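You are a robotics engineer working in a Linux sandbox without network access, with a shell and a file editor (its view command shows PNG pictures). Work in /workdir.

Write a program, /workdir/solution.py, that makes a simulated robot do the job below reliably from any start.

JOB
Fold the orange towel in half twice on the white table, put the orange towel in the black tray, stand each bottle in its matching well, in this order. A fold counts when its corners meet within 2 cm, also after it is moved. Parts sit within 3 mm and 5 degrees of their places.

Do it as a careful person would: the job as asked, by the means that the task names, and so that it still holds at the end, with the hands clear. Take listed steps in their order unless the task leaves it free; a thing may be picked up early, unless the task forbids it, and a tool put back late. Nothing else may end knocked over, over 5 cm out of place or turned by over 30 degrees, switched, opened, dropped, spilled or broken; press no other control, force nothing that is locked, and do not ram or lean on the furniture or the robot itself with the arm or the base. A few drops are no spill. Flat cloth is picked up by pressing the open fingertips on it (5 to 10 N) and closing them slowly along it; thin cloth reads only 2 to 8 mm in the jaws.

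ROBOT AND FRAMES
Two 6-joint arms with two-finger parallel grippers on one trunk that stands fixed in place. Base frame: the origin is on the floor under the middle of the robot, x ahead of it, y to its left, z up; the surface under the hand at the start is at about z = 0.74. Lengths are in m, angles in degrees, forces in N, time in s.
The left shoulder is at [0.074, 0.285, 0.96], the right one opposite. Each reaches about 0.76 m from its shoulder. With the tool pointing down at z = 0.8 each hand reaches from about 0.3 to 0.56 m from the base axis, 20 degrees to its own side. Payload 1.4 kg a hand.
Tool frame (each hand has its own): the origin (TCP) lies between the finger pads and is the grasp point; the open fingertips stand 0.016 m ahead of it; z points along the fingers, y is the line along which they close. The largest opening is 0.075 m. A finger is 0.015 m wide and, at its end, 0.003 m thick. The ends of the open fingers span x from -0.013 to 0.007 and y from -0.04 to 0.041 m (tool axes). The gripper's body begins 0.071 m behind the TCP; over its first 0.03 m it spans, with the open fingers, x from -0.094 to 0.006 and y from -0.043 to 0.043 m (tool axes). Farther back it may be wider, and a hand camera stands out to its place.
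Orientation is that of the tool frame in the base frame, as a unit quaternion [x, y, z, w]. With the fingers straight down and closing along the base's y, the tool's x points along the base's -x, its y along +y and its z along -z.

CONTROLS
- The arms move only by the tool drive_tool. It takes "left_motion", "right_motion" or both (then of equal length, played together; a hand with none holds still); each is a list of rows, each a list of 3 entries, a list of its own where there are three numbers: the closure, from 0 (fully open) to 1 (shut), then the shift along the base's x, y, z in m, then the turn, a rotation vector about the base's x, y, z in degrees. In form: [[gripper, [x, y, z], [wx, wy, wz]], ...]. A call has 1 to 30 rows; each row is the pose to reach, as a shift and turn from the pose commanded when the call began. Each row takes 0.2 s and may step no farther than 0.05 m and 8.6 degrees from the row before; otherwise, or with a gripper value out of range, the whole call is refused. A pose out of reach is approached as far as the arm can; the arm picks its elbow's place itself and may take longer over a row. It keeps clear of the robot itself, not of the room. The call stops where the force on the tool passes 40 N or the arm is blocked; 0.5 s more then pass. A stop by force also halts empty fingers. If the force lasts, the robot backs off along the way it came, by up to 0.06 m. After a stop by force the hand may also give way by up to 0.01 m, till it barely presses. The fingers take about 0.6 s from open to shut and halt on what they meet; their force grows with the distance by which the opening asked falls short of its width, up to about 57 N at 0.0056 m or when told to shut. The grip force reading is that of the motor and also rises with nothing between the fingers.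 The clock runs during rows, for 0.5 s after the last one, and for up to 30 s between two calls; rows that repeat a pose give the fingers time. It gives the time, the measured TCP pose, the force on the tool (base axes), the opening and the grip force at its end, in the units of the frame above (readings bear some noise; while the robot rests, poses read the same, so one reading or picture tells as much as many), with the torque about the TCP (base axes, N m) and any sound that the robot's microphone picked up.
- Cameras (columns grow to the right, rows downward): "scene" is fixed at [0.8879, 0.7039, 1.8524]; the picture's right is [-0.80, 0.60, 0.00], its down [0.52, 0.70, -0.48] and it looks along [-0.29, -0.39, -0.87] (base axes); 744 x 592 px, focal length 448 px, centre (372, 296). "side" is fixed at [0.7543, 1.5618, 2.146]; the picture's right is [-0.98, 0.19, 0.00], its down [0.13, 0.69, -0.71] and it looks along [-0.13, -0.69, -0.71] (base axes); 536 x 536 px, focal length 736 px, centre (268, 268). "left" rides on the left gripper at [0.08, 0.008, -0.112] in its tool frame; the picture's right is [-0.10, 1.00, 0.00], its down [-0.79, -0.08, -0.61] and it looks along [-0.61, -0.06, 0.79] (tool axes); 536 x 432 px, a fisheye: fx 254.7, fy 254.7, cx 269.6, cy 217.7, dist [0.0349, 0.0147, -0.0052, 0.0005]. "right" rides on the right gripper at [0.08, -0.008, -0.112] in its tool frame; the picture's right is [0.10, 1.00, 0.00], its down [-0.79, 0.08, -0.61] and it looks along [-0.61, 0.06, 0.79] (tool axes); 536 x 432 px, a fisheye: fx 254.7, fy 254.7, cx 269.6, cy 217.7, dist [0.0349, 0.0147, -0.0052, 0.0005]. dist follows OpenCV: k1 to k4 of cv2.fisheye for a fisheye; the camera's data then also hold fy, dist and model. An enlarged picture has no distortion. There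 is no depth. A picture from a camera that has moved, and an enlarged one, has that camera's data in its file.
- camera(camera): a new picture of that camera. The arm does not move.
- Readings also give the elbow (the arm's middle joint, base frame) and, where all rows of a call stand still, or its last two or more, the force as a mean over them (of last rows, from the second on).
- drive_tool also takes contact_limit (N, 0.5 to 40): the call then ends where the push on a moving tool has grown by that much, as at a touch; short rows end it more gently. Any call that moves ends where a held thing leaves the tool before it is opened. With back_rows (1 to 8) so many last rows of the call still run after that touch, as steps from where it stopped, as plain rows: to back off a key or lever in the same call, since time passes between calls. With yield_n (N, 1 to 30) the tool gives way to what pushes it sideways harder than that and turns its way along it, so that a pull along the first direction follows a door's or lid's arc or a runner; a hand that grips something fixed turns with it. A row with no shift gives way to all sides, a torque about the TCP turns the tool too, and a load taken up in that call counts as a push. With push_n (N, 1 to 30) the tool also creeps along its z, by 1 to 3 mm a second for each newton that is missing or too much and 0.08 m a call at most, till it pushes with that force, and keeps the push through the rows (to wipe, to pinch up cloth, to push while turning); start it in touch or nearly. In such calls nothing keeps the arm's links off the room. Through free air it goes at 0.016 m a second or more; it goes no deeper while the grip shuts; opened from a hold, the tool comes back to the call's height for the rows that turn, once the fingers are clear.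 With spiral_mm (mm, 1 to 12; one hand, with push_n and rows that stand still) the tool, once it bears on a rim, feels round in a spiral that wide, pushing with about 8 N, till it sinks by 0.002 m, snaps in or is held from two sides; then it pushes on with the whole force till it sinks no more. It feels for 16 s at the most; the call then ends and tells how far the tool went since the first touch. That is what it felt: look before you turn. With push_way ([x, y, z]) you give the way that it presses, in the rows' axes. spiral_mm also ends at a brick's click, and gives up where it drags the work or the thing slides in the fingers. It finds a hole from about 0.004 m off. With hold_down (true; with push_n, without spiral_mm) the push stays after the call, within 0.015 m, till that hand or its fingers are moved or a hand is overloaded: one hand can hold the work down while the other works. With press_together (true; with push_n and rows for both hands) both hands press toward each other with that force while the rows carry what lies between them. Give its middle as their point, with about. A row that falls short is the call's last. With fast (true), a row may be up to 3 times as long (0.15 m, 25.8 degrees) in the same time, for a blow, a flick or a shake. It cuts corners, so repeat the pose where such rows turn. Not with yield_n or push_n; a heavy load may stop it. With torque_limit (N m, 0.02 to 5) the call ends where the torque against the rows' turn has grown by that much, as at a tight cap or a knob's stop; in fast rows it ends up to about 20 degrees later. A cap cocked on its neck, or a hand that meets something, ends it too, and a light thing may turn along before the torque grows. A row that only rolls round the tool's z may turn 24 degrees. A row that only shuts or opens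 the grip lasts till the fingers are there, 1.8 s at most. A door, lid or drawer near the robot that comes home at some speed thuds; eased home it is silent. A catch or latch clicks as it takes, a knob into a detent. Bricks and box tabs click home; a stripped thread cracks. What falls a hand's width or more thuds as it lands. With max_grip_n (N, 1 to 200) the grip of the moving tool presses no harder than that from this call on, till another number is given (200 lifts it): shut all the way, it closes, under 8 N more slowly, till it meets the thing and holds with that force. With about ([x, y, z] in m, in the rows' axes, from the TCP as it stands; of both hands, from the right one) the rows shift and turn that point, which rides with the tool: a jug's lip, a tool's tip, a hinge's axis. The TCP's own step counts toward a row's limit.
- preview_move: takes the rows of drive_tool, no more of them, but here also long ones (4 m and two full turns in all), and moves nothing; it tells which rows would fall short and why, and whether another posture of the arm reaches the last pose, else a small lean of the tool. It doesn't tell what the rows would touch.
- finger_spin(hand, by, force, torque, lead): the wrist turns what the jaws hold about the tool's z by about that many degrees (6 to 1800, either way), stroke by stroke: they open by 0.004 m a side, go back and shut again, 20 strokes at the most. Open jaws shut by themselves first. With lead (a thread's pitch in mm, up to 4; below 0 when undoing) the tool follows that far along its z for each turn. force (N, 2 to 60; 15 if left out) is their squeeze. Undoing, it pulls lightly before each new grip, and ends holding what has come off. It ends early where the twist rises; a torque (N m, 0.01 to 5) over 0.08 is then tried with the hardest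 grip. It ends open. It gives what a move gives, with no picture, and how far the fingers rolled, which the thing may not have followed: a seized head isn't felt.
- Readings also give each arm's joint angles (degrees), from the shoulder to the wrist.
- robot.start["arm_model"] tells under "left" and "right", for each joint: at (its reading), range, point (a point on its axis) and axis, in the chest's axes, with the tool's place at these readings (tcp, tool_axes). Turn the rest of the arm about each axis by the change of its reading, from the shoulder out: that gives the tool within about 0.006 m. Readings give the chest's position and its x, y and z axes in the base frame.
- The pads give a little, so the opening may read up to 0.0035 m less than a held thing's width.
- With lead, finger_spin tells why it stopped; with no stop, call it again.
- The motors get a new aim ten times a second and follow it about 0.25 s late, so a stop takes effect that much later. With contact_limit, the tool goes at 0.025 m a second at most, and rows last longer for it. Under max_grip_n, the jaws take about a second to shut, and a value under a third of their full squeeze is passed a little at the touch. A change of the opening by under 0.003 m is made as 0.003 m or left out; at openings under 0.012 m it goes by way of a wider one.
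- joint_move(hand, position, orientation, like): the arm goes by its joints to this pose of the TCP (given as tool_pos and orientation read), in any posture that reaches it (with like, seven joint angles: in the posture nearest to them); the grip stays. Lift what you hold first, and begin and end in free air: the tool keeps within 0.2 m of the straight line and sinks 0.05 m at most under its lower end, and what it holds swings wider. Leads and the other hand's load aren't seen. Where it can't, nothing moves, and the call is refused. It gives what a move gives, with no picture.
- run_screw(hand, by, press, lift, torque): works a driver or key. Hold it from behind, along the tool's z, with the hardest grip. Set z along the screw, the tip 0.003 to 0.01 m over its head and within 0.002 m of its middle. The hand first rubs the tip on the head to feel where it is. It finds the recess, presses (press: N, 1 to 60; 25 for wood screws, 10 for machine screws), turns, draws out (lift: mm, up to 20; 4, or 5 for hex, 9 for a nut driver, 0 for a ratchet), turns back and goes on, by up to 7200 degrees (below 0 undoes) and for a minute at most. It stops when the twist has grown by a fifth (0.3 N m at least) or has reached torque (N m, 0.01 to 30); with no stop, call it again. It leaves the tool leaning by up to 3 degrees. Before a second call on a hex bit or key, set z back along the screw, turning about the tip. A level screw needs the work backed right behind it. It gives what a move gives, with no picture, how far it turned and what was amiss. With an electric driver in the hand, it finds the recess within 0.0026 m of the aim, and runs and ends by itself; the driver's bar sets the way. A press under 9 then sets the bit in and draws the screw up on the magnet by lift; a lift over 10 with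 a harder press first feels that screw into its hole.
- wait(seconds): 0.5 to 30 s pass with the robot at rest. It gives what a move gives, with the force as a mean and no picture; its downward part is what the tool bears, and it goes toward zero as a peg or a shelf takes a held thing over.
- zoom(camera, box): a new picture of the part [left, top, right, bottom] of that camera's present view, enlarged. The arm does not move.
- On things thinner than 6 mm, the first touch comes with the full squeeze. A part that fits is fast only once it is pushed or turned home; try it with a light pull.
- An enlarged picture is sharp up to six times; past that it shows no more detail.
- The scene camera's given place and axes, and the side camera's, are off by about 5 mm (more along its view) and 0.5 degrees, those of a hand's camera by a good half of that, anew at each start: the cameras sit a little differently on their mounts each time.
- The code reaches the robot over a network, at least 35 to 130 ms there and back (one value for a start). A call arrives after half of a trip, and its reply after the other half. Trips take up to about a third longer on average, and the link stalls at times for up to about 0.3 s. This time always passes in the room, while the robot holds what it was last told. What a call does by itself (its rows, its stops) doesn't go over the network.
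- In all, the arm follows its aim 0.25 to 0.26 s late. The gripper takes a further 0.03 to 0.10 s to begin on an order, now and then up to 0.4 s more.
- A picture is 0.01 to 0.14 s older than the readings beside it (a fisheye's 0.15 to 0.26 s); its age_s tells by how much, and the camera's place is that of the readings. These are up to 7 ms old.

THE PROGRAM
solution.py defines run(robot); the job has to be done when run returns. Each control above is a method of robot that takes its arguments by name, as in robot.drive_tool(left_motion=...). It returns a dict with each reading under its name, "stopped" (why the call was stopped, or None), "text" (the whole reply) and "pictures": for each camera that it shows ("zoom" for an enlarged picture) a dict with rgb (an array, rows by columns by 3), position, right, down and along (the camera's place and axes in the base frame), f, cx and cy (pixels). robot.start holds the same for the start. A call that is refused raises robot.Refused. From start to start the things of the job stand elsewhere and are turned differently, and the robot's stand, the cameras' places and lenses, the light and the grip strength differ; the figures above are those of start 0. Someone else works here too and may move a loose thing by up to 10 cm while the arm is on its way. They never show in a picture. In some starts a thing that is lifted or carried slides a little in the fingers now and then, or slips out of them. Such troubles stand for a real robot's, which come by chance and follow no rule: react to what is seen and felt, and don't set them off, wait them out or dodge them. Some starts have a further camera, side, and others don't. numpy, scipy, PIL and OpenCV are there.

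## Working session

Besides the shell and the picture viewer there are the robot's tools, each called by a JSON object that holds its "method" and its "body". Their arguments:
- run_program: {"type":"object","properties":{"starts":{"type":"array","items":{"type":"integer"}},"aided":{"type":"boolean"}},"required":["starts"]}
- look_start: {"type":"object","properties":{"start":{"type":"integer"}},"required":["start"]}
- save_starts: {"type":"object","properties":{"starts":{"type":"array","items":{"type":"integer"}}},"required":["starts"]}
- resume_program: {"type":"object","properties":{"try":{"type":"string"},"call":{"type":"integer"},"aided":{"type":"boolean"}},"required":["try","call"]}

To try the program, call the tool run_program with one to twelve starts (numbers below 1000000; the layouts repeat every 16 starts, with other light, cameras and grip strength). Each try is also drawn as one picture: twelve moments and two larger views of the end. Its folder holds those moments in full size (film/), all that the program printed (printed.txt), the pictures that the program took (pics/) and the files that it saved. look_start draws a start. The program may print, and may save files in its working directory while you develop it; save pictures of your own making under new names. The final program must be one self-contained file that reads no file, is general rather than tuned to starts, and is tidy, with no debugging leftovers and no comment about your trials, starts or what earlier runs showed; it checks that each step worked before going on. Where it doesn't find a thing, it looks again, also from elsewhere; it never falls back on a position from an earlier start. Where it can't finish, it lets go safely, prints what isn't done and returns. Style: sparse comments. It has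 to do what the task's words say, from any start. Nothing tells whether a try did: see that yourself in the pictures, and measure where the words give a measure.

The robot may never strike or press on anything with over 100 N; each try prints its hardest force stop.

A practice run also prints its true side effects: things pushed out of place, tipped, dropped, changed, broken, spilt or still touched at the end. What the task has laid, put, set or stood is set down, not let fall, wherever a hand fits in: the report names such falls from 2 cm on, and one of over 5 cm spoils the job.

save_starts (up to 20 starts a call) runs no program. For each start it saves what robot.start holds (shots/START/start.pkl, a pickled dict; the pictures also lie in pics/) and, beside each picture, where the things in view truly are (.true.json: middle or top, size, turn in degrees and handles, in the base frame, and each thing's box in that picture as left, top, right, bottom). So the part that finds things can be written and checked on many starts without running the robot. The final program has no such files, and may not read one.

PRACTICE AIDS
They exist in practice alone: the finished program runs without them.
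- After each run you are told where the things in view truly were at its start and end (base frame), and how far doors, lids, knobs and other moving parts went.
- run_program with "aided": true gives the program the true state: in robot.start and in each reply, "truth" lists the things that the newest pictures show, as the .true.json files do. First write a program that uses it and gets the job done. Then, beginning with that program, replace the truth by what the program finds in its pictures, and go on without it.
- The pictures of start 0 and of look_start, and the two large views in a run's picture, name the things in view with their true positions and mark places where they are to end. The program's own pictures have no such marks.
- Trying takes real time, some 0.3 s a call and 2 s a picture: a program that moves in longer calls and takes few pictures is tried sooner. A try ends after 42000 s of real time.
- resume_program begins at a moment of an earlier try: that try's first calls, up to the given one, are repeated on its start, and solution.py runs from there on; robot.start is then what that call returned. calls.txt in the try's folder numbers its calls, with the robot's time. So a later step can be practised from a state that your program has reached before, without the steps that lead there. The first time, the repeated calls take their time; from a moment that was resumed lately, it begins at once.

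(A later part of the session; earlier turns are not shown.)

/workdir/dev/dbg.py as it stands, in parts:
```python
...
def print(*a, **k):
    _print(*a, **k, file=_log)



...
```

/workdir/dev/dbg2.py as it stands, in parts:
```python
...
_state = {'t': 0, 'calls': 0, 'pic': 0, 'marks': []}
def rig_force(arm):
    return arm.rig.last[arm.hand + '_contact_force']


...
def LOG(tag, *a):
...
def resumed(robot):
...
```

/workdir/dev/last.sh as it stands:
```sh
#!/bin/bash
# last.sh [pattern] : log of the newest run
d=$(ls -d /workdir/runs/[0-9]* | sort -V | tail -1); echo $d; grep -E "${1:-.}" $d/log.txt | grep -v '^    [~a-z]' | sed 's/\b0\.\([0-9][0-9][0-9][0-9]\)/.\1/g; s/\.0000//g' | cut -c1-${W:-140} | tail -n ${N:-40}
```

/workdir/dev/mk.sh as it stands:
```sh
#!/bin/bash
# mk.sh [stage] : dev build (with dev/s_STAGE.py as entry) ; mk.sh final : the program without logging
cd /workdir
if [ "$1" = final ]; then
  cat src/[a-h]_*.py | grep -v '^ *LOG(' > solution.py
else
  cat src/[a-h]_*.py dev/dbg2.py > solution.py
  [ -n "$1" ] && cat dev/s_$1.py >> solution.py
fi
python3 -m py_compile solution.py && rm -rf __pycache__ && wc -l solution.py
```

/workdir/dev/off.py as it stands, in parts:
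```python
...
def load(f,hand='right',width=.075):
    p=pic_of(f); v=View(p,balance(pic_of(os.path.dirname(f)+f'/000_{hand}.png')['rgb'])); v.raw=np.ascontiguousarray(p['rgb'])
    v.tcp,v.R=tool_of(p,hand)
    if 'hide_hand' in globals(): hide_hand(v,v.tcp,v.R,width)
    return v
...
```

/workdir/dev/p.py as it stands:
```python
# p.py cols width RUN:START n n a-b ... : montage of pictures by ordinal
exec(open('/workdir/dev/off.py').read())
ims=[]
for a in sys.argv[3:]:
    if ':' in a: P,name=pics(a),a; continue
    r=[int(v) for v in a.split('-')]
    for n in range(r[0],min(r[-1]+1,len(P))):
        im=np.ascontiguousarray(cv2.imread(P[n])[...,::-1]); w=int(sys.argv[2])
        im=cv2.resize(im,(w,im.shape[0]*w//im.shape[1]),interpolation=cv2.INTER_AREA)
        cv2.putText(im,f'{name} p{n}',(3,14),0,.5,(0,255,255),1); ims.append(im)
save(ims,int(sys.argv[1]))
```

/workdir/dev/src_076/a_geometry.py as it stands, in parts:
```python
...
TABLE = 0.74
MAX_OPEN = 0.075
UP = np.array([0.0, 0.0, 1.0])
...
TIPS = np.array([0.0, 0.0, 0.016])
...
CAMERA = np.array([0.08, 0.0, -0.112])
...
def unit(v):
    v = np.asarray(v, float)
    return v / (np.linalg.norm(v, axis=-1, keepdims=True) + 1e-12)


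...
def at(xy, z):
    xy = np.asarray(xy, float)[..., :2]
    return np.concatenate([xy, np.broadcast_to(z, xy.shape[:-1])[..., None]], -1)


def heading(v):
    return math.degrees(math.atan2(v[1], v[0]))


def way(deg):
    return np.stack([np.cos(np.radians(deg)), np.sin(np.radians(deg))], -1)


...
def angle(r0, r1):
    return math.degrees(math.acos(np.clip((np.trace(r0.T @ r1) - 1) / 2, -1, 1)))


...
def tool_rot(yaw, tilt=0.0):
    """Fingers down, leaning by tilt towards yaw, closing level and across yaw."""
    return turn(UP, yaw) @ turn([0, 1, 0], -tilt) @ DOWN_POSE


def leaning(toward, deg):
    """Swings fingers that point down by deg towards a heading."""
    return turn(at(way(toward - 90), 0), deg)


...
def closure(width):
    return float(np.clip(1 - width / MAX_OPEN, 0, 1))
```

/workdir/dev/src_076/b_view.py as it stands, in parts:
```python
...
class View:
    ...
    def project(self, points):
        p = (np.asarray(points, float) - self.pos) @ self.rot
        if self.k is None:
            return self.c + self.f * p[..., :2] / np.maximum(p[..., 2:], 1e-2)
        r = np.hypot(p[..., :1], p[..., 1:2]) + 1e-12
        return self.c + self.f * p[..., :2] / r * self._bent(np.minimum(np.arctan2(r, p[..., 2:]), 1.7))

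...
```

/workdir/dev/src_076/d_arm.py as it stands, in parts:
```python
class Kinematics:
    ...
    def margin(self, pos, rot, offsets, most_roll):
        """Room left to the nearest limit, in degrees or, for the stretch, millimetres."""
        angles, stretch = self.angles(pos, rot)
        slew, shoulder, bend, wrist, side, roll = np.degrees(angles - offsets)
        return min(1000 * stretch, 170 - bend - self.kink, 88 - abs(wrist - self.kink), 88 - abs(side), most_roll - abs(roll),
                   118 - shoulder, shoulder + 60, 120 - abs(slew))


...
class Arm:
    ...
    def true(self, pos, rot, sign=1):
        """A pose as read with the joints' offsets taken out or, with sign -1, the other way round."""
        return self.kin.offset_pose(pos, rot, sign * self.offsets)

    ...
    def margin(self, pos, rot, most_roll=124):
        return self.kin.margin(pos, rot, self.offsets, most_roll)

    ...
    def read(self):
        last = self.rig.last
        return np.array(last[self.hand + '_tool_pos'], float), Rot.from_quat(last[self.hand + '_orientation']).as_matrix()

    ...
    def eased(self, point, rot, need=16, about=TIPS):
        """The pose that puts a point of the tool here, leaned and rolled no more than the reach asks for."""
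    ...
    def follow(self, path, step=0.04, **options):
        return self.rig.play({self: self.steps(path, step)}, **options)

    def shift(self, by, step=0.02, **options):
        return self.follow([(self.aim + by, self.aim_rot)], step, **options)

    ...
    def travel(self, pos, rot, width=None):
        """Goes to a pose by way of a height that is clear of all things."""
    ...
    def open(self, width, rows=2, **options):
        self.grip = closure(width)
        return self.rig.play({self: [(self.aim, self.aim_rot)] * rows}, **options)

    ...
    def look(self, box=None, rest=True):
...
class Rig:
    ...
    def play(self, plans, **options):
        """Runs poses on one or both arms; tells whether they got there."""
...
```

View /tmp/m.png

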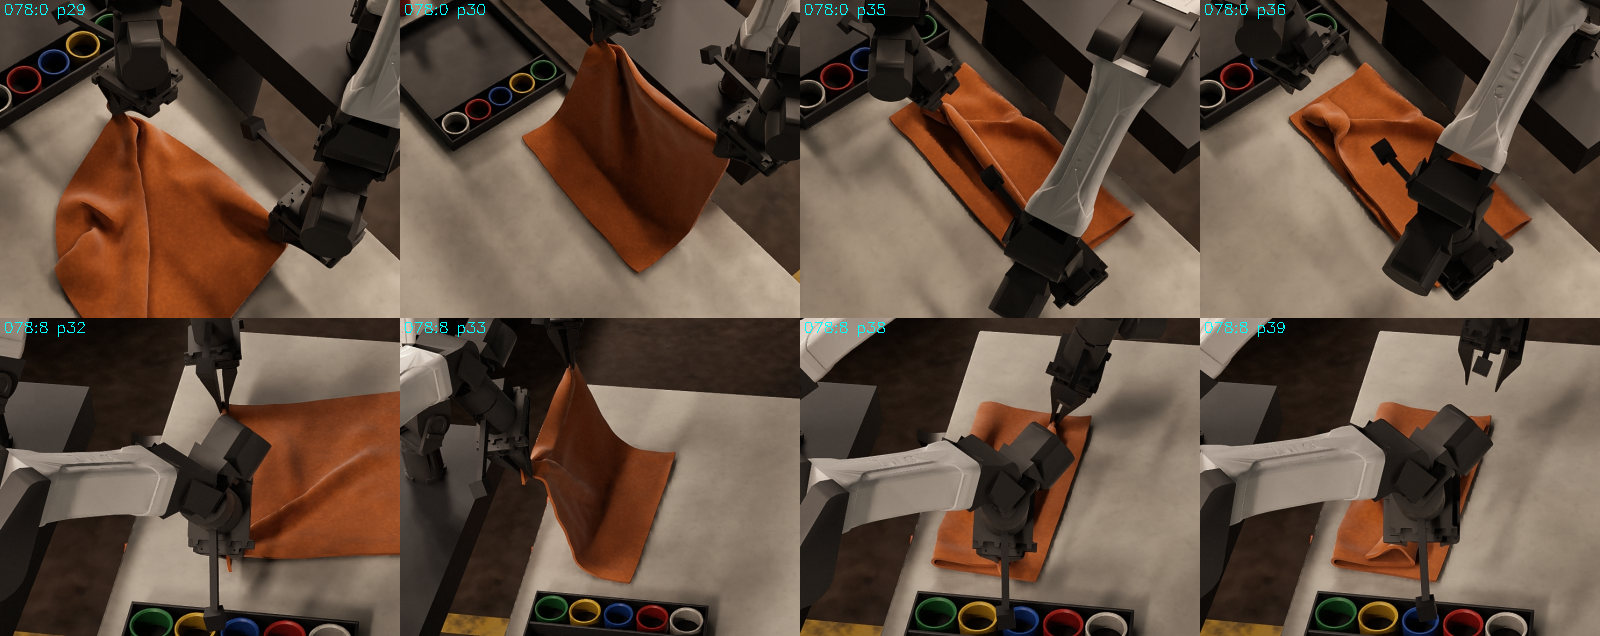

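```bash
cd /workdir && for d in runs/07[4-8]_start*; do awk -v d=${d#runs/} '/stage (fold1|take2)/{printf "\n%s %s ", d, $4} /\] held/{printf "%s:%s ", substr($4,1,1), $5} /\] shut/{s=$0; sub(/.*shut [a-z]* /,"",s); sub(/\(.*/,"",s); gsub(/ +/," ",s); printf "%s", s} /\] tips/{s=$0; sub(/.*tips /,"",s); gsub(/ +/," ",s); printf "\n     T%s ", s; t=3} /\] snap/{if(t>0){s=$0; sub(/.*snap /,"",s); gsub(/\([0-9]+ -?[0-9]+ 7[0-9][0-9]\) /,"",s); printf "| %s ", s; t--}}' $d/log.txt; done | cut -c1-220
```

```text
074_start5 take2 [ 9.1 13.2 9.5] r:0.0040 [15.4 -8.7 7. ] l:0.0090 
     T([-14.6 36.4 28.6] [-37.6 -48.5 19.1]) | ALL 50 ((2 -4 6) (-47 -16 23) (-44 -8 38)) | ALL 21 ((3 -4 5) (8 -1 18) (-11 -9 31)) | ALL 21 ((3 -4 5) (8 -1 18) (-11 -9 31)) 
076_start5 take2 [10.1 13.5 9.8] r:0.0040 [15.7 -8.1 7.5] l:0.0082 
     T([-15.1 33.7 28.2] [-36.3 -48.8 19.9]) | ALL 47 ((3 -3 6) (-42 -17 25) (-37 -7 37)) | ALL 26 ((3 -3 5) (10 0 19) (-14 -9 32)) | ALL 19 ((3 -3 5) (10 0 18) (-8 -7 26)) 
077_start4 fold1 [7. 6.3 1.6] r:0.0035 [8.4 0.2 2. ] l:0.0045 
     T([-51.8 14.6 16.5] [-51.7 -32.1 14.8]) | (-71 -1 1) (-51 -14 21) | (1 4 4) (-7 -11 22) | (3 4 4) (0 -11 11) [-8.4 -0.4 -0.1] l:0.0073 [-0.7 -3.8 0.1] l:0.0025 
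078_start0 fold1 [5. 5.4 4.8] r:0.0092 [7.8 7.1 3.3] r:0.0063 [10.6 -0.3 2.4] l:0.0120 
     T([-48. 16.4 15.9] [-53.5 -35. 13.3]) | (-56 -13 26) (-52 -15 10) | (-64 11 10) (-1 -19 7) | (-54 7 10) (-1 -18 9) 
078_start0 take2 [10.4 12.8 9.8] r:0.0043 [ 7.9 -2.4 4. ] l:0.0060 [ 1.4 -1.7 0.8] l:0.0093 [ 2.1 -5.6 -0.2] l:0.0023 [ 3.3 -8.4 -0.1] l:0.0035 [4.4 7.2 0.4] l:0.0023 [ 3.2 -1. 0.2] l:0.0038 
078_start1 fold1 [9.6 8.4 3.5] r:0.0038 [7.2 1.8 1.6] l:0.0122 
     T([-53.5 8.6 13.5] [-56.9 -41.5 21.1]) | (-54 -13 18) (-58 -21 25) | (-6 -9 9) (16 -17 10) | (-6 -9 8) (15 -17 11) 
078_start1 take2 [ 8.8 13.4 8.2] r:0.0038 [10.5 -2.2 5.6] l:0.0061 
     T([-17.7 39. 29.6] [-42.3 -36.7 22.4]) | ALL 47 ((10 -5 6) (-36 -12 20) (-18 6 42)) | ALL 19 ((11 -5 4) (10 6 10) (3 -12 24)) | ALL 18 ((10 -5 4) (10 6 11) (4 -11 23)) [ 6.7 13.4 10.6] r:0.0087 [6.2 9.7 0.3] l:0.003
078_start11 fold1 [-3.1 -0.7 0.4] r:0.0038 [9.3 1. 2.2] l:0.0057 
     T([-49.8 3.3 14.9] [-52.3 -38.2 14.9]) | (-58 -13 8) (-57 -18 19) | (-47 -7 29) (-66 -15 11) | (-7 5 15) (0 -21 6) 
078_start11 take2 [10.5 13.6 10.9] r:0.0036 [15.6 0.1 5.7] l:0.0062 
     T([-19.4 31. 31.6] [-44.8 -37.8 21.6]) | ALL 60 ((-2 -4 11) (-58 -14 21) (-40 -11 28)) | ALL 32 ((-2 -3 6) (-28 -3 10) (-32 5 13)) | ALL 32 ((-2 -2 6) (-28 -3 10) (-32 5 12)) [ 6. 10.6 11.8] r:0.0085 [7.5 0.6 1.9] l
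078_start13 fold1 [2.5 5.4 0.9] r:0.0040 [ 6.9 -1.2 -0.1] l:0.0043 
     T([-50.5 12.4 13.2] [-53.3 -35.5 12.4]) | (-68 -5 5) (-55 -17 15) | (3 13 5) (-20 -22 15) | (5 13 4) (-18 -22 11) 
078_start13 take2 [ 6.9 10.5 7. ] r:0.0040 [ 4.6 -3.2 1.5] l:0.0053 [ 3. -0.8 0.1] l:0.0062 [-4.2 -2.6 1.9] l:0.0487 [ 5.1 -1.5 0.6] l:0.0036 [ 4.6 -8.6 0.2] l:0.0025 [ 1.4 -1.8 2.1] l:0.0124 [1.0279 0.8937 0.1137] l:0.0
078_start3 fold1 [-3.1 2.4 0.1] r:0.0000 [-2.5 1.8 -0.5] r:0.0000 [-0.9127 0.953 0.5134] r:0.0000 [-4.1 -2.8 1.7] l:0.0124 [-2.3 -3. -0.2] l:0.0059 [-1.2 -2.2 0.1] l:0.0040 [ 1.6 7.3 -0.3] l:0.0040 
078_start5 fold1 [-2. 2.8 0.2] r:0.0000 [ 0. 2.8 -0.1] r:0.0000 [ 0.8 1.9 -0.1] r:0.0000 [ 1.9 1.3 -0.2] l:0.0138 [ 5.7 0.2 -0.1] l:0.0037 [ 5.6 -4.2 0.6] l:0.0025 [2. 6.5 0. ] l:0.0035 
078_start7 fold1 [6. 7.7 2.1] r:0.0107 [7.8 0.1 2.3] l:0.0043 
     T([-48.5 13. 15.9] [-51.7 -34.6 13.1]) | (-53 -7 6) (-50 -20 19) | (-63 -14 10) (-62 -15 12) | (-5 -11 8) (0 -17 13) 
078_start7 take2 [ 8.8 12.1 10.6] r:0.0035 [14.8 -3.1 5.7] l:0.0060 
     T([-14.5 28.8 32. ] [-46.5 -34. 20.9]) | ALL 48 ((13 -2 5) (-33 -14 16) (-18 -11 35)) | ALL 16 ((12 -2 3) (8 -7 9) (-3 -8 23)) | ALL 13 ((13 -1 3) (8 -7 9) (1 -6 16)) [ 3.7 11.5 10.5] r:0.0083 [ 8.6 7.5 -0.1] l:0.00
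078_start8 fold1 [6.4 5.7 1.1] r:0.0062 [7.1 2.4 2.5] l:0.0055 
     T([-46.1 21.8 19.2] [-57.4 -32.7 14.6]) | (-40 -16 22) (-55 -17 8) | (-98 19 14) (-4 -19 2) | (-91 15 13) (3 19 0) 
078_start8 take2 [5.1 6.9 4.6] r:0.0034 [9.1 0.5 4.7] l:0.0061 
```

```bash
cd /workdir && grep -B3 -A3 'stage fold1' runs/073_start4/log.txt | cut -c1-200; for s in 0 1 3 5 7 8 11 13; do grep -B1 'stage fold1' runs/078_start$s/log.txt | cut -c1-120 | tr '\n' ' '; echo; done; cat dev/s_sc.py | head -40; python3 - <<'P'
import json
t=json.load(open('/workdir/shots/0/pics/000_scene.true.json'))
for x in (t if isinstance(t,list) else t.get('things',t)):
    if 'towel' in x['name']: print(x)
P
```

```text
[146 p30] shut left [8.  5.2 0.1] (0.9000 0.3000 3.1000)
[147 p30] held left 0.0043
[154 p31] shape 0.9111 0.0000 (((407 421) (368 67) (716 54) (755 400)) 0.9700)
[154 p31] stage fold1
[159 p32] hover right [ 7.9 -0.1]
[163 p33] touch right floor 0.7512 miss [-6.8 -4.4] False (-2.9000 -1.9000 6.9000)
[168 p34] touch right floor 0.7515 miss [0.3 2.7] False (0.2000 0.7000 4.3000)
[81 p20] shape 0.6637 0.0000 (((622 499) (292 434) (324 88) (579 300)) 0.7000) [81 p20] stage fold1 
[139 p29] shape 0.8800 0.0000 (((646 383) (307 451) (319 103) (678 116)) 0.9100) [139 p29] stage fold1 
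[169 p33] shape 0.9386 0.0000 (((346 519) (377 162) (729 212) (691 560)) 0.9900) [169 p33] stage fold1 
[119 p26] shape 0.6918 0.0000 (((324 412) (304 55) (633 185) (667 367)) 0.7400) [119 p26] stage fold1 
[139 p31] shape 0.9143 0.0684 (((324 494) (311 136) (668 150) (668 496)) 0.9700) [139 p31] stage fold1 
[105 p24] shape 0.8459 0.0000 (((368 205) (678 298) (633 643) (305 541)) 0.8800) [105 p24] stage fold1 
[245 p45] shape 0.8118 0.0000 (((354 503) (352 146) (700 223) (697 457)) 0.8300) [245 p45] stage fold1 
[288 p46] shape 0.7878 0.0000 (((682 501) (376 416) (424 76) (750 185)) 0.8500) [288 p46] stage fold1 
exec(open('/workdir/dev/x_new.py').read())


def stage(robot):
    rig, tray = resumed(robot)
    job = TowelJob(rig, tray)
    shape = job.survey()
    C = {rig.right: shape.corner(225), rig.left: shape.corner(135)}
    across = heading(C[rig.left].tip - C[rig.right].tip)
    u, v = way(across), way(across - 90)
    rig.left.travel(*rig.left.eased(at(C[rig.left].tip, TABLE + 0.15), tool_rot(across)))
    sign, tips = {rig.right: 1, rig.left: -1}, {}
    for arm, c in C.items():
        offset = 0.012 * v + sign[arm] * 0.014 * u
        rot = scoop_rot(arm, c.tip + offset, v, across)
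        for _ in range(3):
            try:
                tips[arm] = pinch(arm, c, offset, rot, 0.06, 0.003)
                break
            except Setback as s:
                LOG('setback', s)
                let_go(arm)
        arm.look([150, 100, 390, 294])
    low = job.low
    half = SIDE / 2 - 0.014
    def poses(dx, z, bank=0, half=half):
        return {arm: arm.eased(at(low + [dx, SIDE / 2 - sign[arm] * half], z), leaning(0, bank) @ tool_rot(90)) for arm in C}
    def move(*legs, step=0.03):
        legs = [poses(*leg) for leg in legs]
        rig.together({arm: [leg[arm] for leg in legs] for arm in C}, step)
    move((0.08, 0.9, 15), (0.05, 1.02, 10), (-0.04, 1.115, 10))
    rig.wait(); snap(rig, low + [-0.04, 0.18], 0.95, 0.25)
    LOG('hands', 1000 * rig.left.tips, 1000 * rig.right.tips, rig.left.width, rig.right.width)
    move((-0.045, 1.07, 10), (0.03, 1.03, 10), (0.1, 0.99, 10), (0.17, 0.92, 10))
    snap(rig, low + [0.08, 0.18], 0.82, 0.25)
    move((0.09, 0.84, 25), (0.04, 0.79, 35))
    snap(rig, low + [0.08, 0.18], 0.77, 0.22)
    rig.right.look(); rig.left.look()
{'name': 'orange towel', 'centre': [0.423, 0.229, 0.76], 'corners': [[0.557, 0.095, 0.746], [0.535, 0.298, 0.781], [0.341, 0.305, 0.747], [0.308, 0.188, 0.743]], 'top_z': 0.813, 'own_corners': [[0.398, 0.278, 0.743], [0.293, 0.218, 0.743], [0.557, 0.095, 0.746], [0.434, 0.325, 0.747]], 'lies_open': 0.35, 'box': [339, 248, 444, 320]}
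```

```bash
cd /workdir && cp -r src dev/src_078 && cat > dev/s_un.py <<'E'


def corners(rig):
    LOG('snap', rig, at([0.45, 0.3], 0.76), 0.22)
    return _state['corners']


def stage(robot):
    rig, tray = resumed(robot)
    arm = rig.left
    variants = {'push': [(0.025, 0.025, 0)],
                'slice': [(-0.003, 0.09, 0), (0.025, 0.025, 0)],
                'page': [(0.008, 0.025, 0), (0.018, 0.025, 0.016), (0.035, 0.025, 0)],
                'zig': [(0.002, 0.05, 0), (0.008, 0.025, 0), (0.014, 0.05, 0), (0.025, 0.025, 0)]}
    for bank, name in [(50, 'push'), (50, 'slice'), (50, 'page'), (35, 'slice'), (35, 'page'), (58, 'push'), (58, 'zig')]:
        C = corners(rig)[:, :2]
        L, R = C[(C @ way(135)).argmax()], C[(C @ way(225)).argmax()]
        across = heading(L - R)
        u, v = -way(across), way(across - 90)
        rot, width = leaning(across - 90, bank) @ tool_rot(across), 0.035
        low = TIPS + [0, np.sign(-rot[2, 1]) * (width / 2 + 0.0015), 0]
        pose = lambda a, b, z: arm.eased(at(L + a * v + b * u + sag, floor + z), rot, 10, about=low)
        sag, floor = np.zeros(2), TABLE
        legs = variants[name]
        b0 = legs[0][1]
        arm.travel(*pose(-0.025, b0, 0.06), width)
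        arm.follow([pose(-0.025, b0, 0.03)])
        sag = (arm.aim - arm.pos)[:2]
        arm.follow([pose(-0.025, b0, -0.008)], 0.008)
        tip = lambda: arm.pos + arm.rot @ low
        floor = tip()[2]
        LOG('try', bank, name, 'floor', floor, rig_force(arm), 'lean', angle(arm.rot, rot), 1000 * (tip()[:2] - L) @ np.array([v, u]).T)
        for a, b, z in legs:
            arm.follow([pose(a, b, z - 0.005)], 0.005)
        LOG('in', 1000 * (tip()[:2] - L) @ np.array([v, u]).T, 1000 * (tip()[2] - floor), rig_force(arm))
        arm.look([150, 100, 390, 294])
        D = _state['corners']
        D = D[np.linalg.norm(D[:, :2] - L, axis=1).argmin()]
        LOG('corner', 1000 * (D[:2] - L) @ np.array([v, u]).T, 1000 * D[2])
        arm.follow([pose(-0.02, b, 0.004), pose(-0.03, b, 0.08)], 0.015)
E
dev/mk.sh un
```

```text
1941 solution.py
```

{"method": "resume_program", "body": {"try": "073_start4", "call": 154, "aided": true}}

```text
start 4: the program ran to its end; ended at 319 s after 66 calls; force stops 3, the hardest at 46 N; side effects: none; picture: runs/079_start4/film.png
truly, at the start (base frame, m): orange towel middle [0.543, 0.241, 0.76], its own corners [[0.516, 0.29, 0.743], [0.416, 0.228, 0.743], [0.679, 0.142, 0.745], [0.58, 0.362, 0.744]], 34% lying open; white table top [0.65, 0.015, 0.74], turned -90.0 degrees; black tray top [0.47, -0.208, 0.744], turned -90.0 degrees; glaze bottle middle [0.37, -0.38, 0.795], turned -150.0 degrees; polish bottle middle [0.534, -0.501, 0.795], turned -34.0 degrees; sealant bottle middle [0.709, -0.353, 0.79], turned -66.0 degrees; compound bottle middle [0.383, -0.514, 0.79], turned -171.0 degrees; wax bottle middle [0.491, -0.424, 0.785], turned 53.0 degrees; black tray middle [0.47, -0.175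, 0.755], turned -90.0 degrees
truly, at the end (base frame, m): orange towel middle [0.566, 0.238, 0.744], its own corners [[0.457, 0.42, 0.743], [0.361, 0.084, 0.743], [0.716, 0.054, 0.75], [0.755, 0.4, 0.743]], 91% lying open; white table top [0.65, 0.015, 0.74], turned -90.0 degrees; black tray top [0.47, -0.208, 0.744], turned -90.0 degrees; glaze bottle middle [0.37, -0.38, 0.795], turned -150.0 degrees; polish bottle middle [0.534, -0.501, 0.795], turned -34.0 degrees; sealant bottle middle [0.709, -0.353, 0.79], turned -66.0 degrees; compound bottle middle [0.383, -0.514, 0.79], turned -171.0 degrees; wax bottle middle [0.491, -0.424, 0.785], turned 53.0 degrees; black tray middle [0.47, -0.175, 0.755], turned -90.0 degrees
```

```bash
cd /workdir && dev/last.sh 'try|\] in|corner|call'; python3 dev/p.py 4 400 079:4 2 4 6 8 10 12 14
```

```text
/workdir/runs/079_start4
[4 p1] try 50 push floor .7381 (-3 -2.6000 2.6000) lean .6769 [-25.9  27. ]
[5 p1] call left  [-38.    4.4   6.1] 1.9000 stopped in row 7 (left hand): the force on the tool passed its limit at 40 N (the readings are 
[5 p1] in [-14.8  25.5] 1.0789 (-.1000  -1.2000)
[7 p2] corner [0. 0.] 743
[12 p3] try 50 slice floor .7378 (-5.7000 1.3000 10.2000) lean 2.8794 [-25.8  92.2]
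[13 p3] call left  [-14.1   1.1   5.9] 1.5000 stopped in row 5 (left hand): the force on the tool passed its limit at 40 N (the readings are
[14 p3] in [19.1 43.1] .0464 (-4.7000 -2.2000 5.9000)
[16 p4] corner [ 9.8 -2.1] 757
[21 p5] try 50 page floor .7380 (-5.6000 -.4000 7.1000) lean .8946 [-25.7  27.3]
[22 p5] call left  [-19.4   5.5   5.8] 1.8000 stopped in row 7 (left hand): the force on the tool passed its limit at 46 N (the readings are
[24 p5] in [30.  27.3] -.0744 (-7.4000 .1000 7.6000)
[26 p6] corner [37.9  5.4] 744
[31 p7] try 35 slice floor .7374 (-5 .7000 10.2000) lean .3679 [-24.2  90.4]
[33 p7] call left astray [-47.9 -44.6   4.5] 16.1000 
[33 p7] in [-14.8  83.7] 1.1099 (-12.2000 -2.5000 16.2000)
[35 p8] corner [0. 0.] 743
[36 p8] call left astray [48.3 39.7 -7.4] 15.3000 
[40 p9] try 35 page floor .7380 (-4.1000 1 6.8000) lean 1.1753 [-25.8  22.3]
[43 p9] in [30.4 25. ] -.2790 (-4.4000 1.2000 3.4000)
[45 p10] corner [34.   6.2] 759
[50 p11] try 58 push floor .7379 (-2.4000 -.3000 5.1000) lean .9988 [-24.8  23. ]
[51 p11] in [24.9 19.9] .1400 (-2.6000 .4000 2.8000)
[53 p12] corner [36.9  3.1] 743
[58 p13] try 58 zig floor .7379 (-.8000 .7000 3.5000) lean 1.1848 [-25.9  48.7]
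[62 p13] in [26. 27.] .1873 (-1.1000 -1.3000 2.4000)
[64 p14] corner [28.4  1.9] 743
```

View /tmp/m.png

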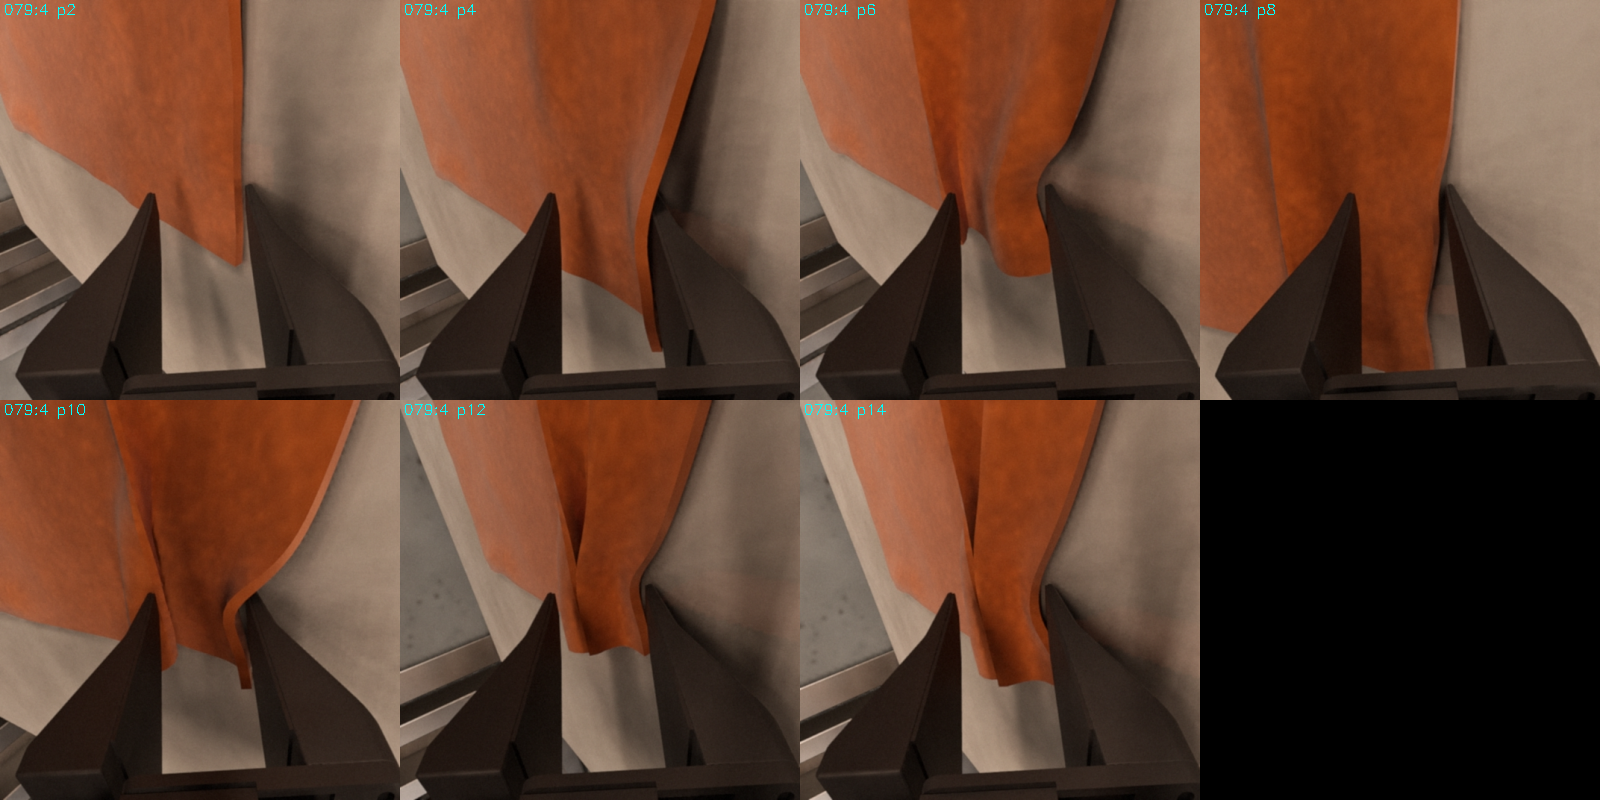

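```bash
cd /workdir && cat > dev/s_vw.py <<'E'


def aim_at(arm, point, azimuth, elevation, reach):
    eye = point + reach * np.append(way(azimuth) * math.cos(math.radians(elevation)), math.sin(math.radians(elevation)))
    best = (-1e9, None)
    for yaw, tilt, bank in itertools.product(range(-180, 180, 15), range(-60, 61, 10), range(-60, 61, 10)):
        rot = leaning(yaw + 90, bank) @ tool_rot(yaw, tilt)
        pos = eye - rot @ CAMERA
        if pos[2] < TABLE + 0.07 or pos[0] < 0.24:
            continue
        ray = unit((point - eye) @ rot)
        ahead = math.degrees(math.atan2(-ray[0], ray[2]))
        score = min(arm.margin(pos, rot), 15) - 0.3 * abs(ahead - 12) - 20 * abs(ray[1]) - 0.05 * abs(tilt) - 0.05 * abs(bank)
        best = max(best, (score, (pos, rot)), key=lambda b: b[0])
    return best


def stage(robot):
    rig, tray = resumed(robot)
    arm = rig.left
    LOG('snap', rig, at([0.5, 0.2], 0.76), 0.22)
    C = _state['corners']
    middle = C.mean(0)
    for pair, az in ((C[np.argsort(C[:, 0])[:2]], 135), (C[np.argsort(C[:, 0])[2:]], 45)):
        P = pair.mean(0)
        for el, reach, a in ((85, 0.25, az), (60, 0.24, az), (40, 0.26, az), (60, 0.24, az + 180)):
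            score, pose = aim_at(arm, P, a, el, reach)
            LOG('view', el, a, score)
            if score < 3:
                continue
            arm.travel(*pose, MAX_OPEN)
            u = arm.look().project(P)
            arm.look([int(u[0] - 62), int(u[1] - 50), int(u[0] + 62), int(u[1] + 50)], False)
E
dev/mk.sh vw
```

```text
1934 solution.py
```

{"method": "resume_program", "body": {"try": "073_start5", "call": 184, "aided": true}}

```text
start 5: the program ran to its end; ended at 306 s after 23 calls; force stops 0; side effects: none; picture: runs/080_start5/film.png
truly, at the start (base frame, m): orange towel middle [0.368, 0.237, 0.761], its own corners [[0.336, 0.307, 0.743], [0.25, 0.215, 0.743], [0.524, 0.147, 0.746], [0.393, 0.35, 0.746]], 30% lying open; white table top [0.5, 0.015, 0.74], turned -90.0 degrees; black tray top [0.32, -0.208, 0.744], turned -90.0 degrees; glaze bottle middle [0.297, -0.411, 0.795], turned -22.0 degrees; polish bottle middle [0.202, -0.494, 0.795], turned -43.0 degrees; sealant bottle middle [0.614, -0.326, 0.79], turned 104.0 degrees; compound bottle middle [0.535, -0.355, 0.79], turned 24.0 degrees; wax bottle middle [0.464, -0.414, 0.785], turned -92.0 degrees; black tray middle [0.32, -0.175, 0.755], turned -90.0 degrees; timing belt middle [0.38, -0.835, 0.751], turned 0.0 degrees
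truly, at the end (base frame, m): orange towel middle [0.536, 0.145, 0.746], its own corners [[0.705, 0.238, 0.748], [0.363, 0.222, 0.755], [0.353, 0.215, 0.743], [0.702, 0.241, 0.743]], 50% lying open; white table top [0.5, 0.015, 0.74], turned -90.0 degrees; black tray top [0.32, -0.208, 0.744], turned -90.0 degrees; glaze bottle middle [0.297, -0.411, 0.795], turned -22.0 degrees; polish bottle middle [0.202, -0.494, 0.795], turned -43.0 degrees; sealant bottle middle [0.614, -0.326, 0.79], turned 104.0 degrees; compound bottle middle [0.535, -0.355, 0.79], turned 24.0 degrees; wax bottle middle [0.464, -0.414, 0.785], turned -92.0 degrees; black tray middle [0.32, -0.175, 0.755], turned -90.0 degrees
```

```bash
cd /workdir && dev/last.sh 'view|snap'; python3 dev/p.py 4 400 080:5 3 5 7 9 11 13 15 17
```

```text
/workdir/runs/080_start5
[1 p1] snap (353 215 743) (10 7 12) (702 241 743) (3 -3 5)
[1 p1] view 85 135 13.6000
[5 p3] view 60 135 13.4000
[9 p5] view 40 135 12.4000
[13 p7] view 60 315 10.4202
[17 p9] view 85 45 -4.9878
[17 p9] view 60 45 -34.8727
[17 p9] view 40 45 -86.7850
[17 p9] view 60 225 11.5890
```

View /tmp/m.png

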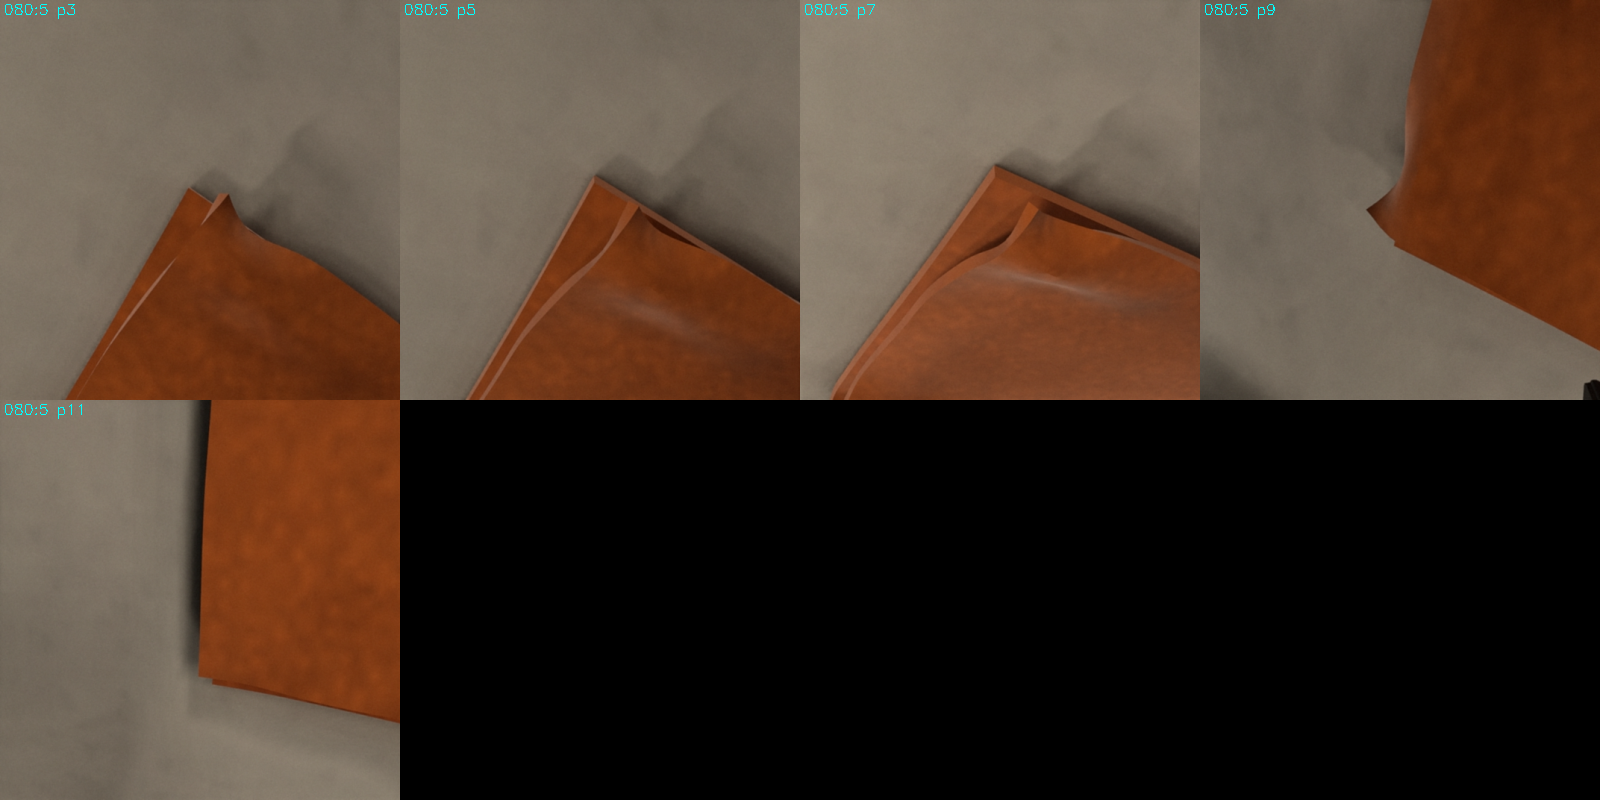

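```bash
cd /workdir && cat > dev/s_un.py <<'E'


def corners(rig):
    LOG('snap', rig, at([0.45, 0.3], 0.76), 0.22)
    return _state['corners']


def swung(arm, points, across, bank, about, need=14):
    for tilt in sorted(range(-60, 61, 4), key=abs):
        rot = leaning(across - 90, bank) @ tool_rot(across, tilt)
        if min(arm.margin(p - rot @ about, rot) for p in points) > need:
            return rot, tilt
    return None, None


def stage(robot):
    rig, tray = resumed(robot)
    for hand, bank, run in eval(open('/workdir/dev/var.py').read()):
        arm, sign = (rig.left, -1) if hand == 'l' else (rig.right, 1)
        C = corners(rig)[:, :2]
        L, R = C[(C @ way(135)).argmax()], C[(C @ way(225)).argmax()]
        across, tip = heading(L - R), L if hand == 'l' else R
        u, v = sign * way(across), way(across - 90)
        width = 0.03
        low = TIPS + [0, width / 2, 0]
        rot, tilt = swung(arm, [at(tip + a * v + b * u, TABLE - 0.01) for a, b in ((-0.02, run), (0.03, 0.02), (0, run))], across, bank, low)
        if rot is None:
            LOG('try', hand, bank, 'unreachable')
            continue
        low = low + [0.007 if rot[2, 0] < -0.05 else -0.007 if rot[2, 0] > 0.05 else 0, 0, 0]
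        assert rot[2, 1] < 0
        pose = lambda a, b, z: (at(tip + a * v + b * u + sag, floor + z) - rot @ low, rot)
        sag, floor = np.zeros(2), TABLE
        arm.travel(*pose(-0.016, run, 0.06), width)
        arm.follow([pose(-0.016, run, 0.025)])
        sag = (arm.aim - arm.pos)[:2]
        arm.follow([pose(-0.016, run, -0.006)], 0.008)
        point = lambda: arm.pos + arm.rot @ low
        floor = point()[2]
        LOG('try', hand, bank, run, 'tilt', tilt, 'floor', floor, rig_force(arm), 1000 * (point()[:2] - tip) @ np.array([v, u]).T)
        arm.follow([pose(0.002, 0.04, -0.004), pose(0.018, 0.02, -0.003)], 0.006)
        LOG('in', 1000 * (point()[:2] - tip) @ np.array([v, u]).T, 1000 * (point()[2] - floor), rig_force(arm))
        arm.look([150, 100, 390, 294])
        D = _state['corners']
        k = np.linalg.norm(D[:, :2] - tip, axis=1).argmin()
        LOG('corner', 1000 * (D[k, :2] - tip) @ np.array([v, u]).T, 1000 * D[k, 2])
        arm.grip = np.linspace(closure(width), 1.3, 9)[1:].clip(0, 1)
        rig.play({arm: [(arm.aim + rot @ [0, width / 2 * t, 0], rot) for t in np.linspace(0, 1.2, 9)[1:].clip(0, 1)]}, max_grip_n=40)
        arm.grip = 1.0
        arm.shift(at(-0.022 * v, 0.02))
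        D = corners(rig)
        LOG('held', arm.width, 1000 * (D[k] - arm.tips) @ arm.rot)
        arm.shift(UP * -0.014)
        arm.open(0.03, max_grip_n=200)
        arm.follow([(arm.aim + at(-0.03 * v, 0.003), rot), (arm.aim + at(-0.04 * v, 0.1), rot)], 0.015)
E
echo "[('l',45,0.1),('r',45,0.09),('l',35,0.1),('r',35,0.09),('l',55,0.1),('r',55,0.09),('l',45,0.07),('r',45,0.07)]" > dev/var.py; dev/mk.sh un
```

```text
1956 solution.py
```

{"method": "resume_program", "body": {"try": "073_start4", "call": 154, "aided": true}}

```text
start 4: the program ran to its end; ended at 364 s after 105 calls; force stops 0; side effects: pk towel is still touched; picture: runs/081_start4/film.png
truly, at the start (base frame, m): orange towel middle [0.543, 0.241, 0.76], its own corners [[0.516, 0.29, 0.743], [0.416, 0.228, 0.743], [0.679, 0.142, 0.745], [0.58, 0.362, 0.744]], 34% lying open; white table top [0.65, 0.015, 0.74], turned -90.0 degrees; black tray top [0.47, -0.208, 0.744], turned -90.0 degrees; glaze bottle middle [0.37, -0.38, 0.795], turned -150.0 degrees; polish bottle middle [0.534, -0.501, 0.795], turned -34.0 degrees; sealant bottle middle [0.709, -0.353, 0.79], turned -66.0 degrees; compound bottle middle [0.383, -0.514, 0.79], turned -171.0 degrees; wax bottle middle [0.491, -0.424, 0.785], turned 53.0 degrees; black tray middle [0.47, -0.175, 0.755], turned -90.0 degrees
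truly, at the end (base frame, m): orange towel middle [0.482, 0.251, 0.743], its own corners [[0.342, 0.458, 0.743], [0.287, 0.112, 0.743], [0.618, 0.043, 0.749], [0.688, 0.394, 0.743]], 99% lying open; white table top [0.65, 0.015, 0.74], turned -90.0 degrees; black tray top [0.47, -0.208, 0.744], turned -90.0 degrees; glaze bottle middle [0.37, -0.38, 0.795], turned -150.0 degrees; polish bottle middle [0.534, -0.501, 0.795], turned -34.0 degrees; sealant bottle middle [0.709, -0.353, 0.79], turned -66.0 degrees; compound bottle middle [0.383, -0.514, 0.79], turned -171.0 degrees; wax bottle middle [0.491, -0.424, 0.785], turned 53.0 degrees; black tray middle [0.47, -0.175, 0.755], turned -90.0 degrees
```

```bash
cd /workdir && dev/last.sh 'try|\] in|corner|call|held'; python3 dev/p.py 4 400 081:4 2 5 8 11 14 17 20 23
```

```text
/workdir/runs/081_start4
[5 p1] in [17.2 23.6] .9125 (-1.2000 -1.5000 .2000)
[7 p2] corner [10.9 -1.2] 762
[10 p3] held .0027 [-23.7  -9.9 -27.1]
[17 p4] try r 45 .0900 tilt 0 floor .7537 (-1.2000 .2000 4.2000) [-15.1  91.5]
[18 p4] in [14.3 27.5] -1.1765 (-.9000 3.1000 .4000)
[20 p5] corner [12.1 -1.5] 748
[23 p6] held .0037 [30.   7.6  9.5]
[30 p7] try l 35 .1000 tilt -8 floor .7384 (-4.1000 1.1000 9.2000) [-15.7 101.2]
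[31 p7] in [ 7.6 41.2] .1357 (-7.8000 -3.5000 6.9000)
[33 p8] corner [ 7.7 -3.7] 743
[36 p9] held .0030 [-35.7 -10.2 -21.6]
[43 p10] try r 35 .0900 tilt 4 floor .7534 (-3.2000 -5.7000 4.9000) [-16.5  91.6]
[44 p10] in [14.5 28.9] -1.0920 (-.5000 4.9000 -.2000)
[46 p11] corner [12.1 -1.2] 747
[49 p12] held .0040 [33.4  7.  13.1]
[56 p13] try l 55 .1000 tilt -20 floor .7390 (-3.3000 -.3000 6) [-15.6  99.4]
[57 p13] in [20.  18.8] 1.1376 (-.8000 -1.7000 -.7000)
[59 p14] corner [ 24.9 -11.8] 752
[62 p15] held .0035 [-31.1  -8.9 -11.8]
[65 p15] call left astray [ 16.6  -2.  -90.2] 3.4000 left hand out of reach, approached as far as the arm can: row 4 (row 4: the arm would m
[68 p16] call right astray [-0.1  0.  18.4] .5000 right hand out of reach, approached as far as the arm can: row 1 (row 1: the arm would mee
[69 p16] call right astray [-0.1  0.1 49.5] .5000 right hand out of reach, approached as far as the arm can: row 1 (row 1: the arm would mee
[69 p16] try r 55 .0900 tilt 8 floor .7835 (-.3000 .3000 .8000) [-16.1  90.3]
[70 p16] in [17.  17.5] -10.1357 (.3000 -.5000 -1.8000)
[72 p17] corner [0. 0.] 744
[73 p17] call right  [ 3.  -1.1  2.8] .4000 right hand out of reach, approached as far as the arm can: row 7 (row 7: the arm would meet the 
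[75 p18] held  [27.4 41.6 26.6]
[76 p18] call right  [ 3.3 -3.   7.8] .7000 right hand out of reach, approached as far as the arm can: row 1 (row 1: the arm would meet the 
[78 p18] call right astray [ 42.7  -7.8 -92.1] .7000 right hand out of reach, approached as far as the arm can: row 1 (row 1: the arm would 
[82 p19] try l 45 .0700 tilt -12 floor .7388 (-9.6000 4.6000 14.5000) [-18.1  73.4]
[83 p19] in [ 3.3 53.2] .2417 (-5.3000 -3.3000 6.5000)
[85 p20] corner [ 3.6 -3.5] 745
[88 p21] held .0043 [-49.8  11.3  -8. ]
[95 p22] call right astray [-2.8  4.9 24.4] 1.1000 right hand out of reach, approached as far as the arm can: row 3 (row 3: the arm would me
[95 p22] try r 45 .0700 tilt 8 floor .7584 (-.1000 8.1000 -2.3000) [-16.6  72.4]
[96 p22] in [16.4 23.2] -4.7634 (-.2000 4.2000 .4000)
[98 p23] corner [17.8 -4.5] 745
[101 p24] held .0040 [30.5  5.3 13.2]
[102 p24] call right  [ 0.9 -1.2  4.6] .9000 right hand out of reach, approached as far as the arm can: row 1 (row 1: the arm would meet the
[104 p24] call right astray [ 40.9  -6.2 -94.7] .7000 right hand out of reach, approached as far as the arm can: row 1 (row 1: the arm would
```

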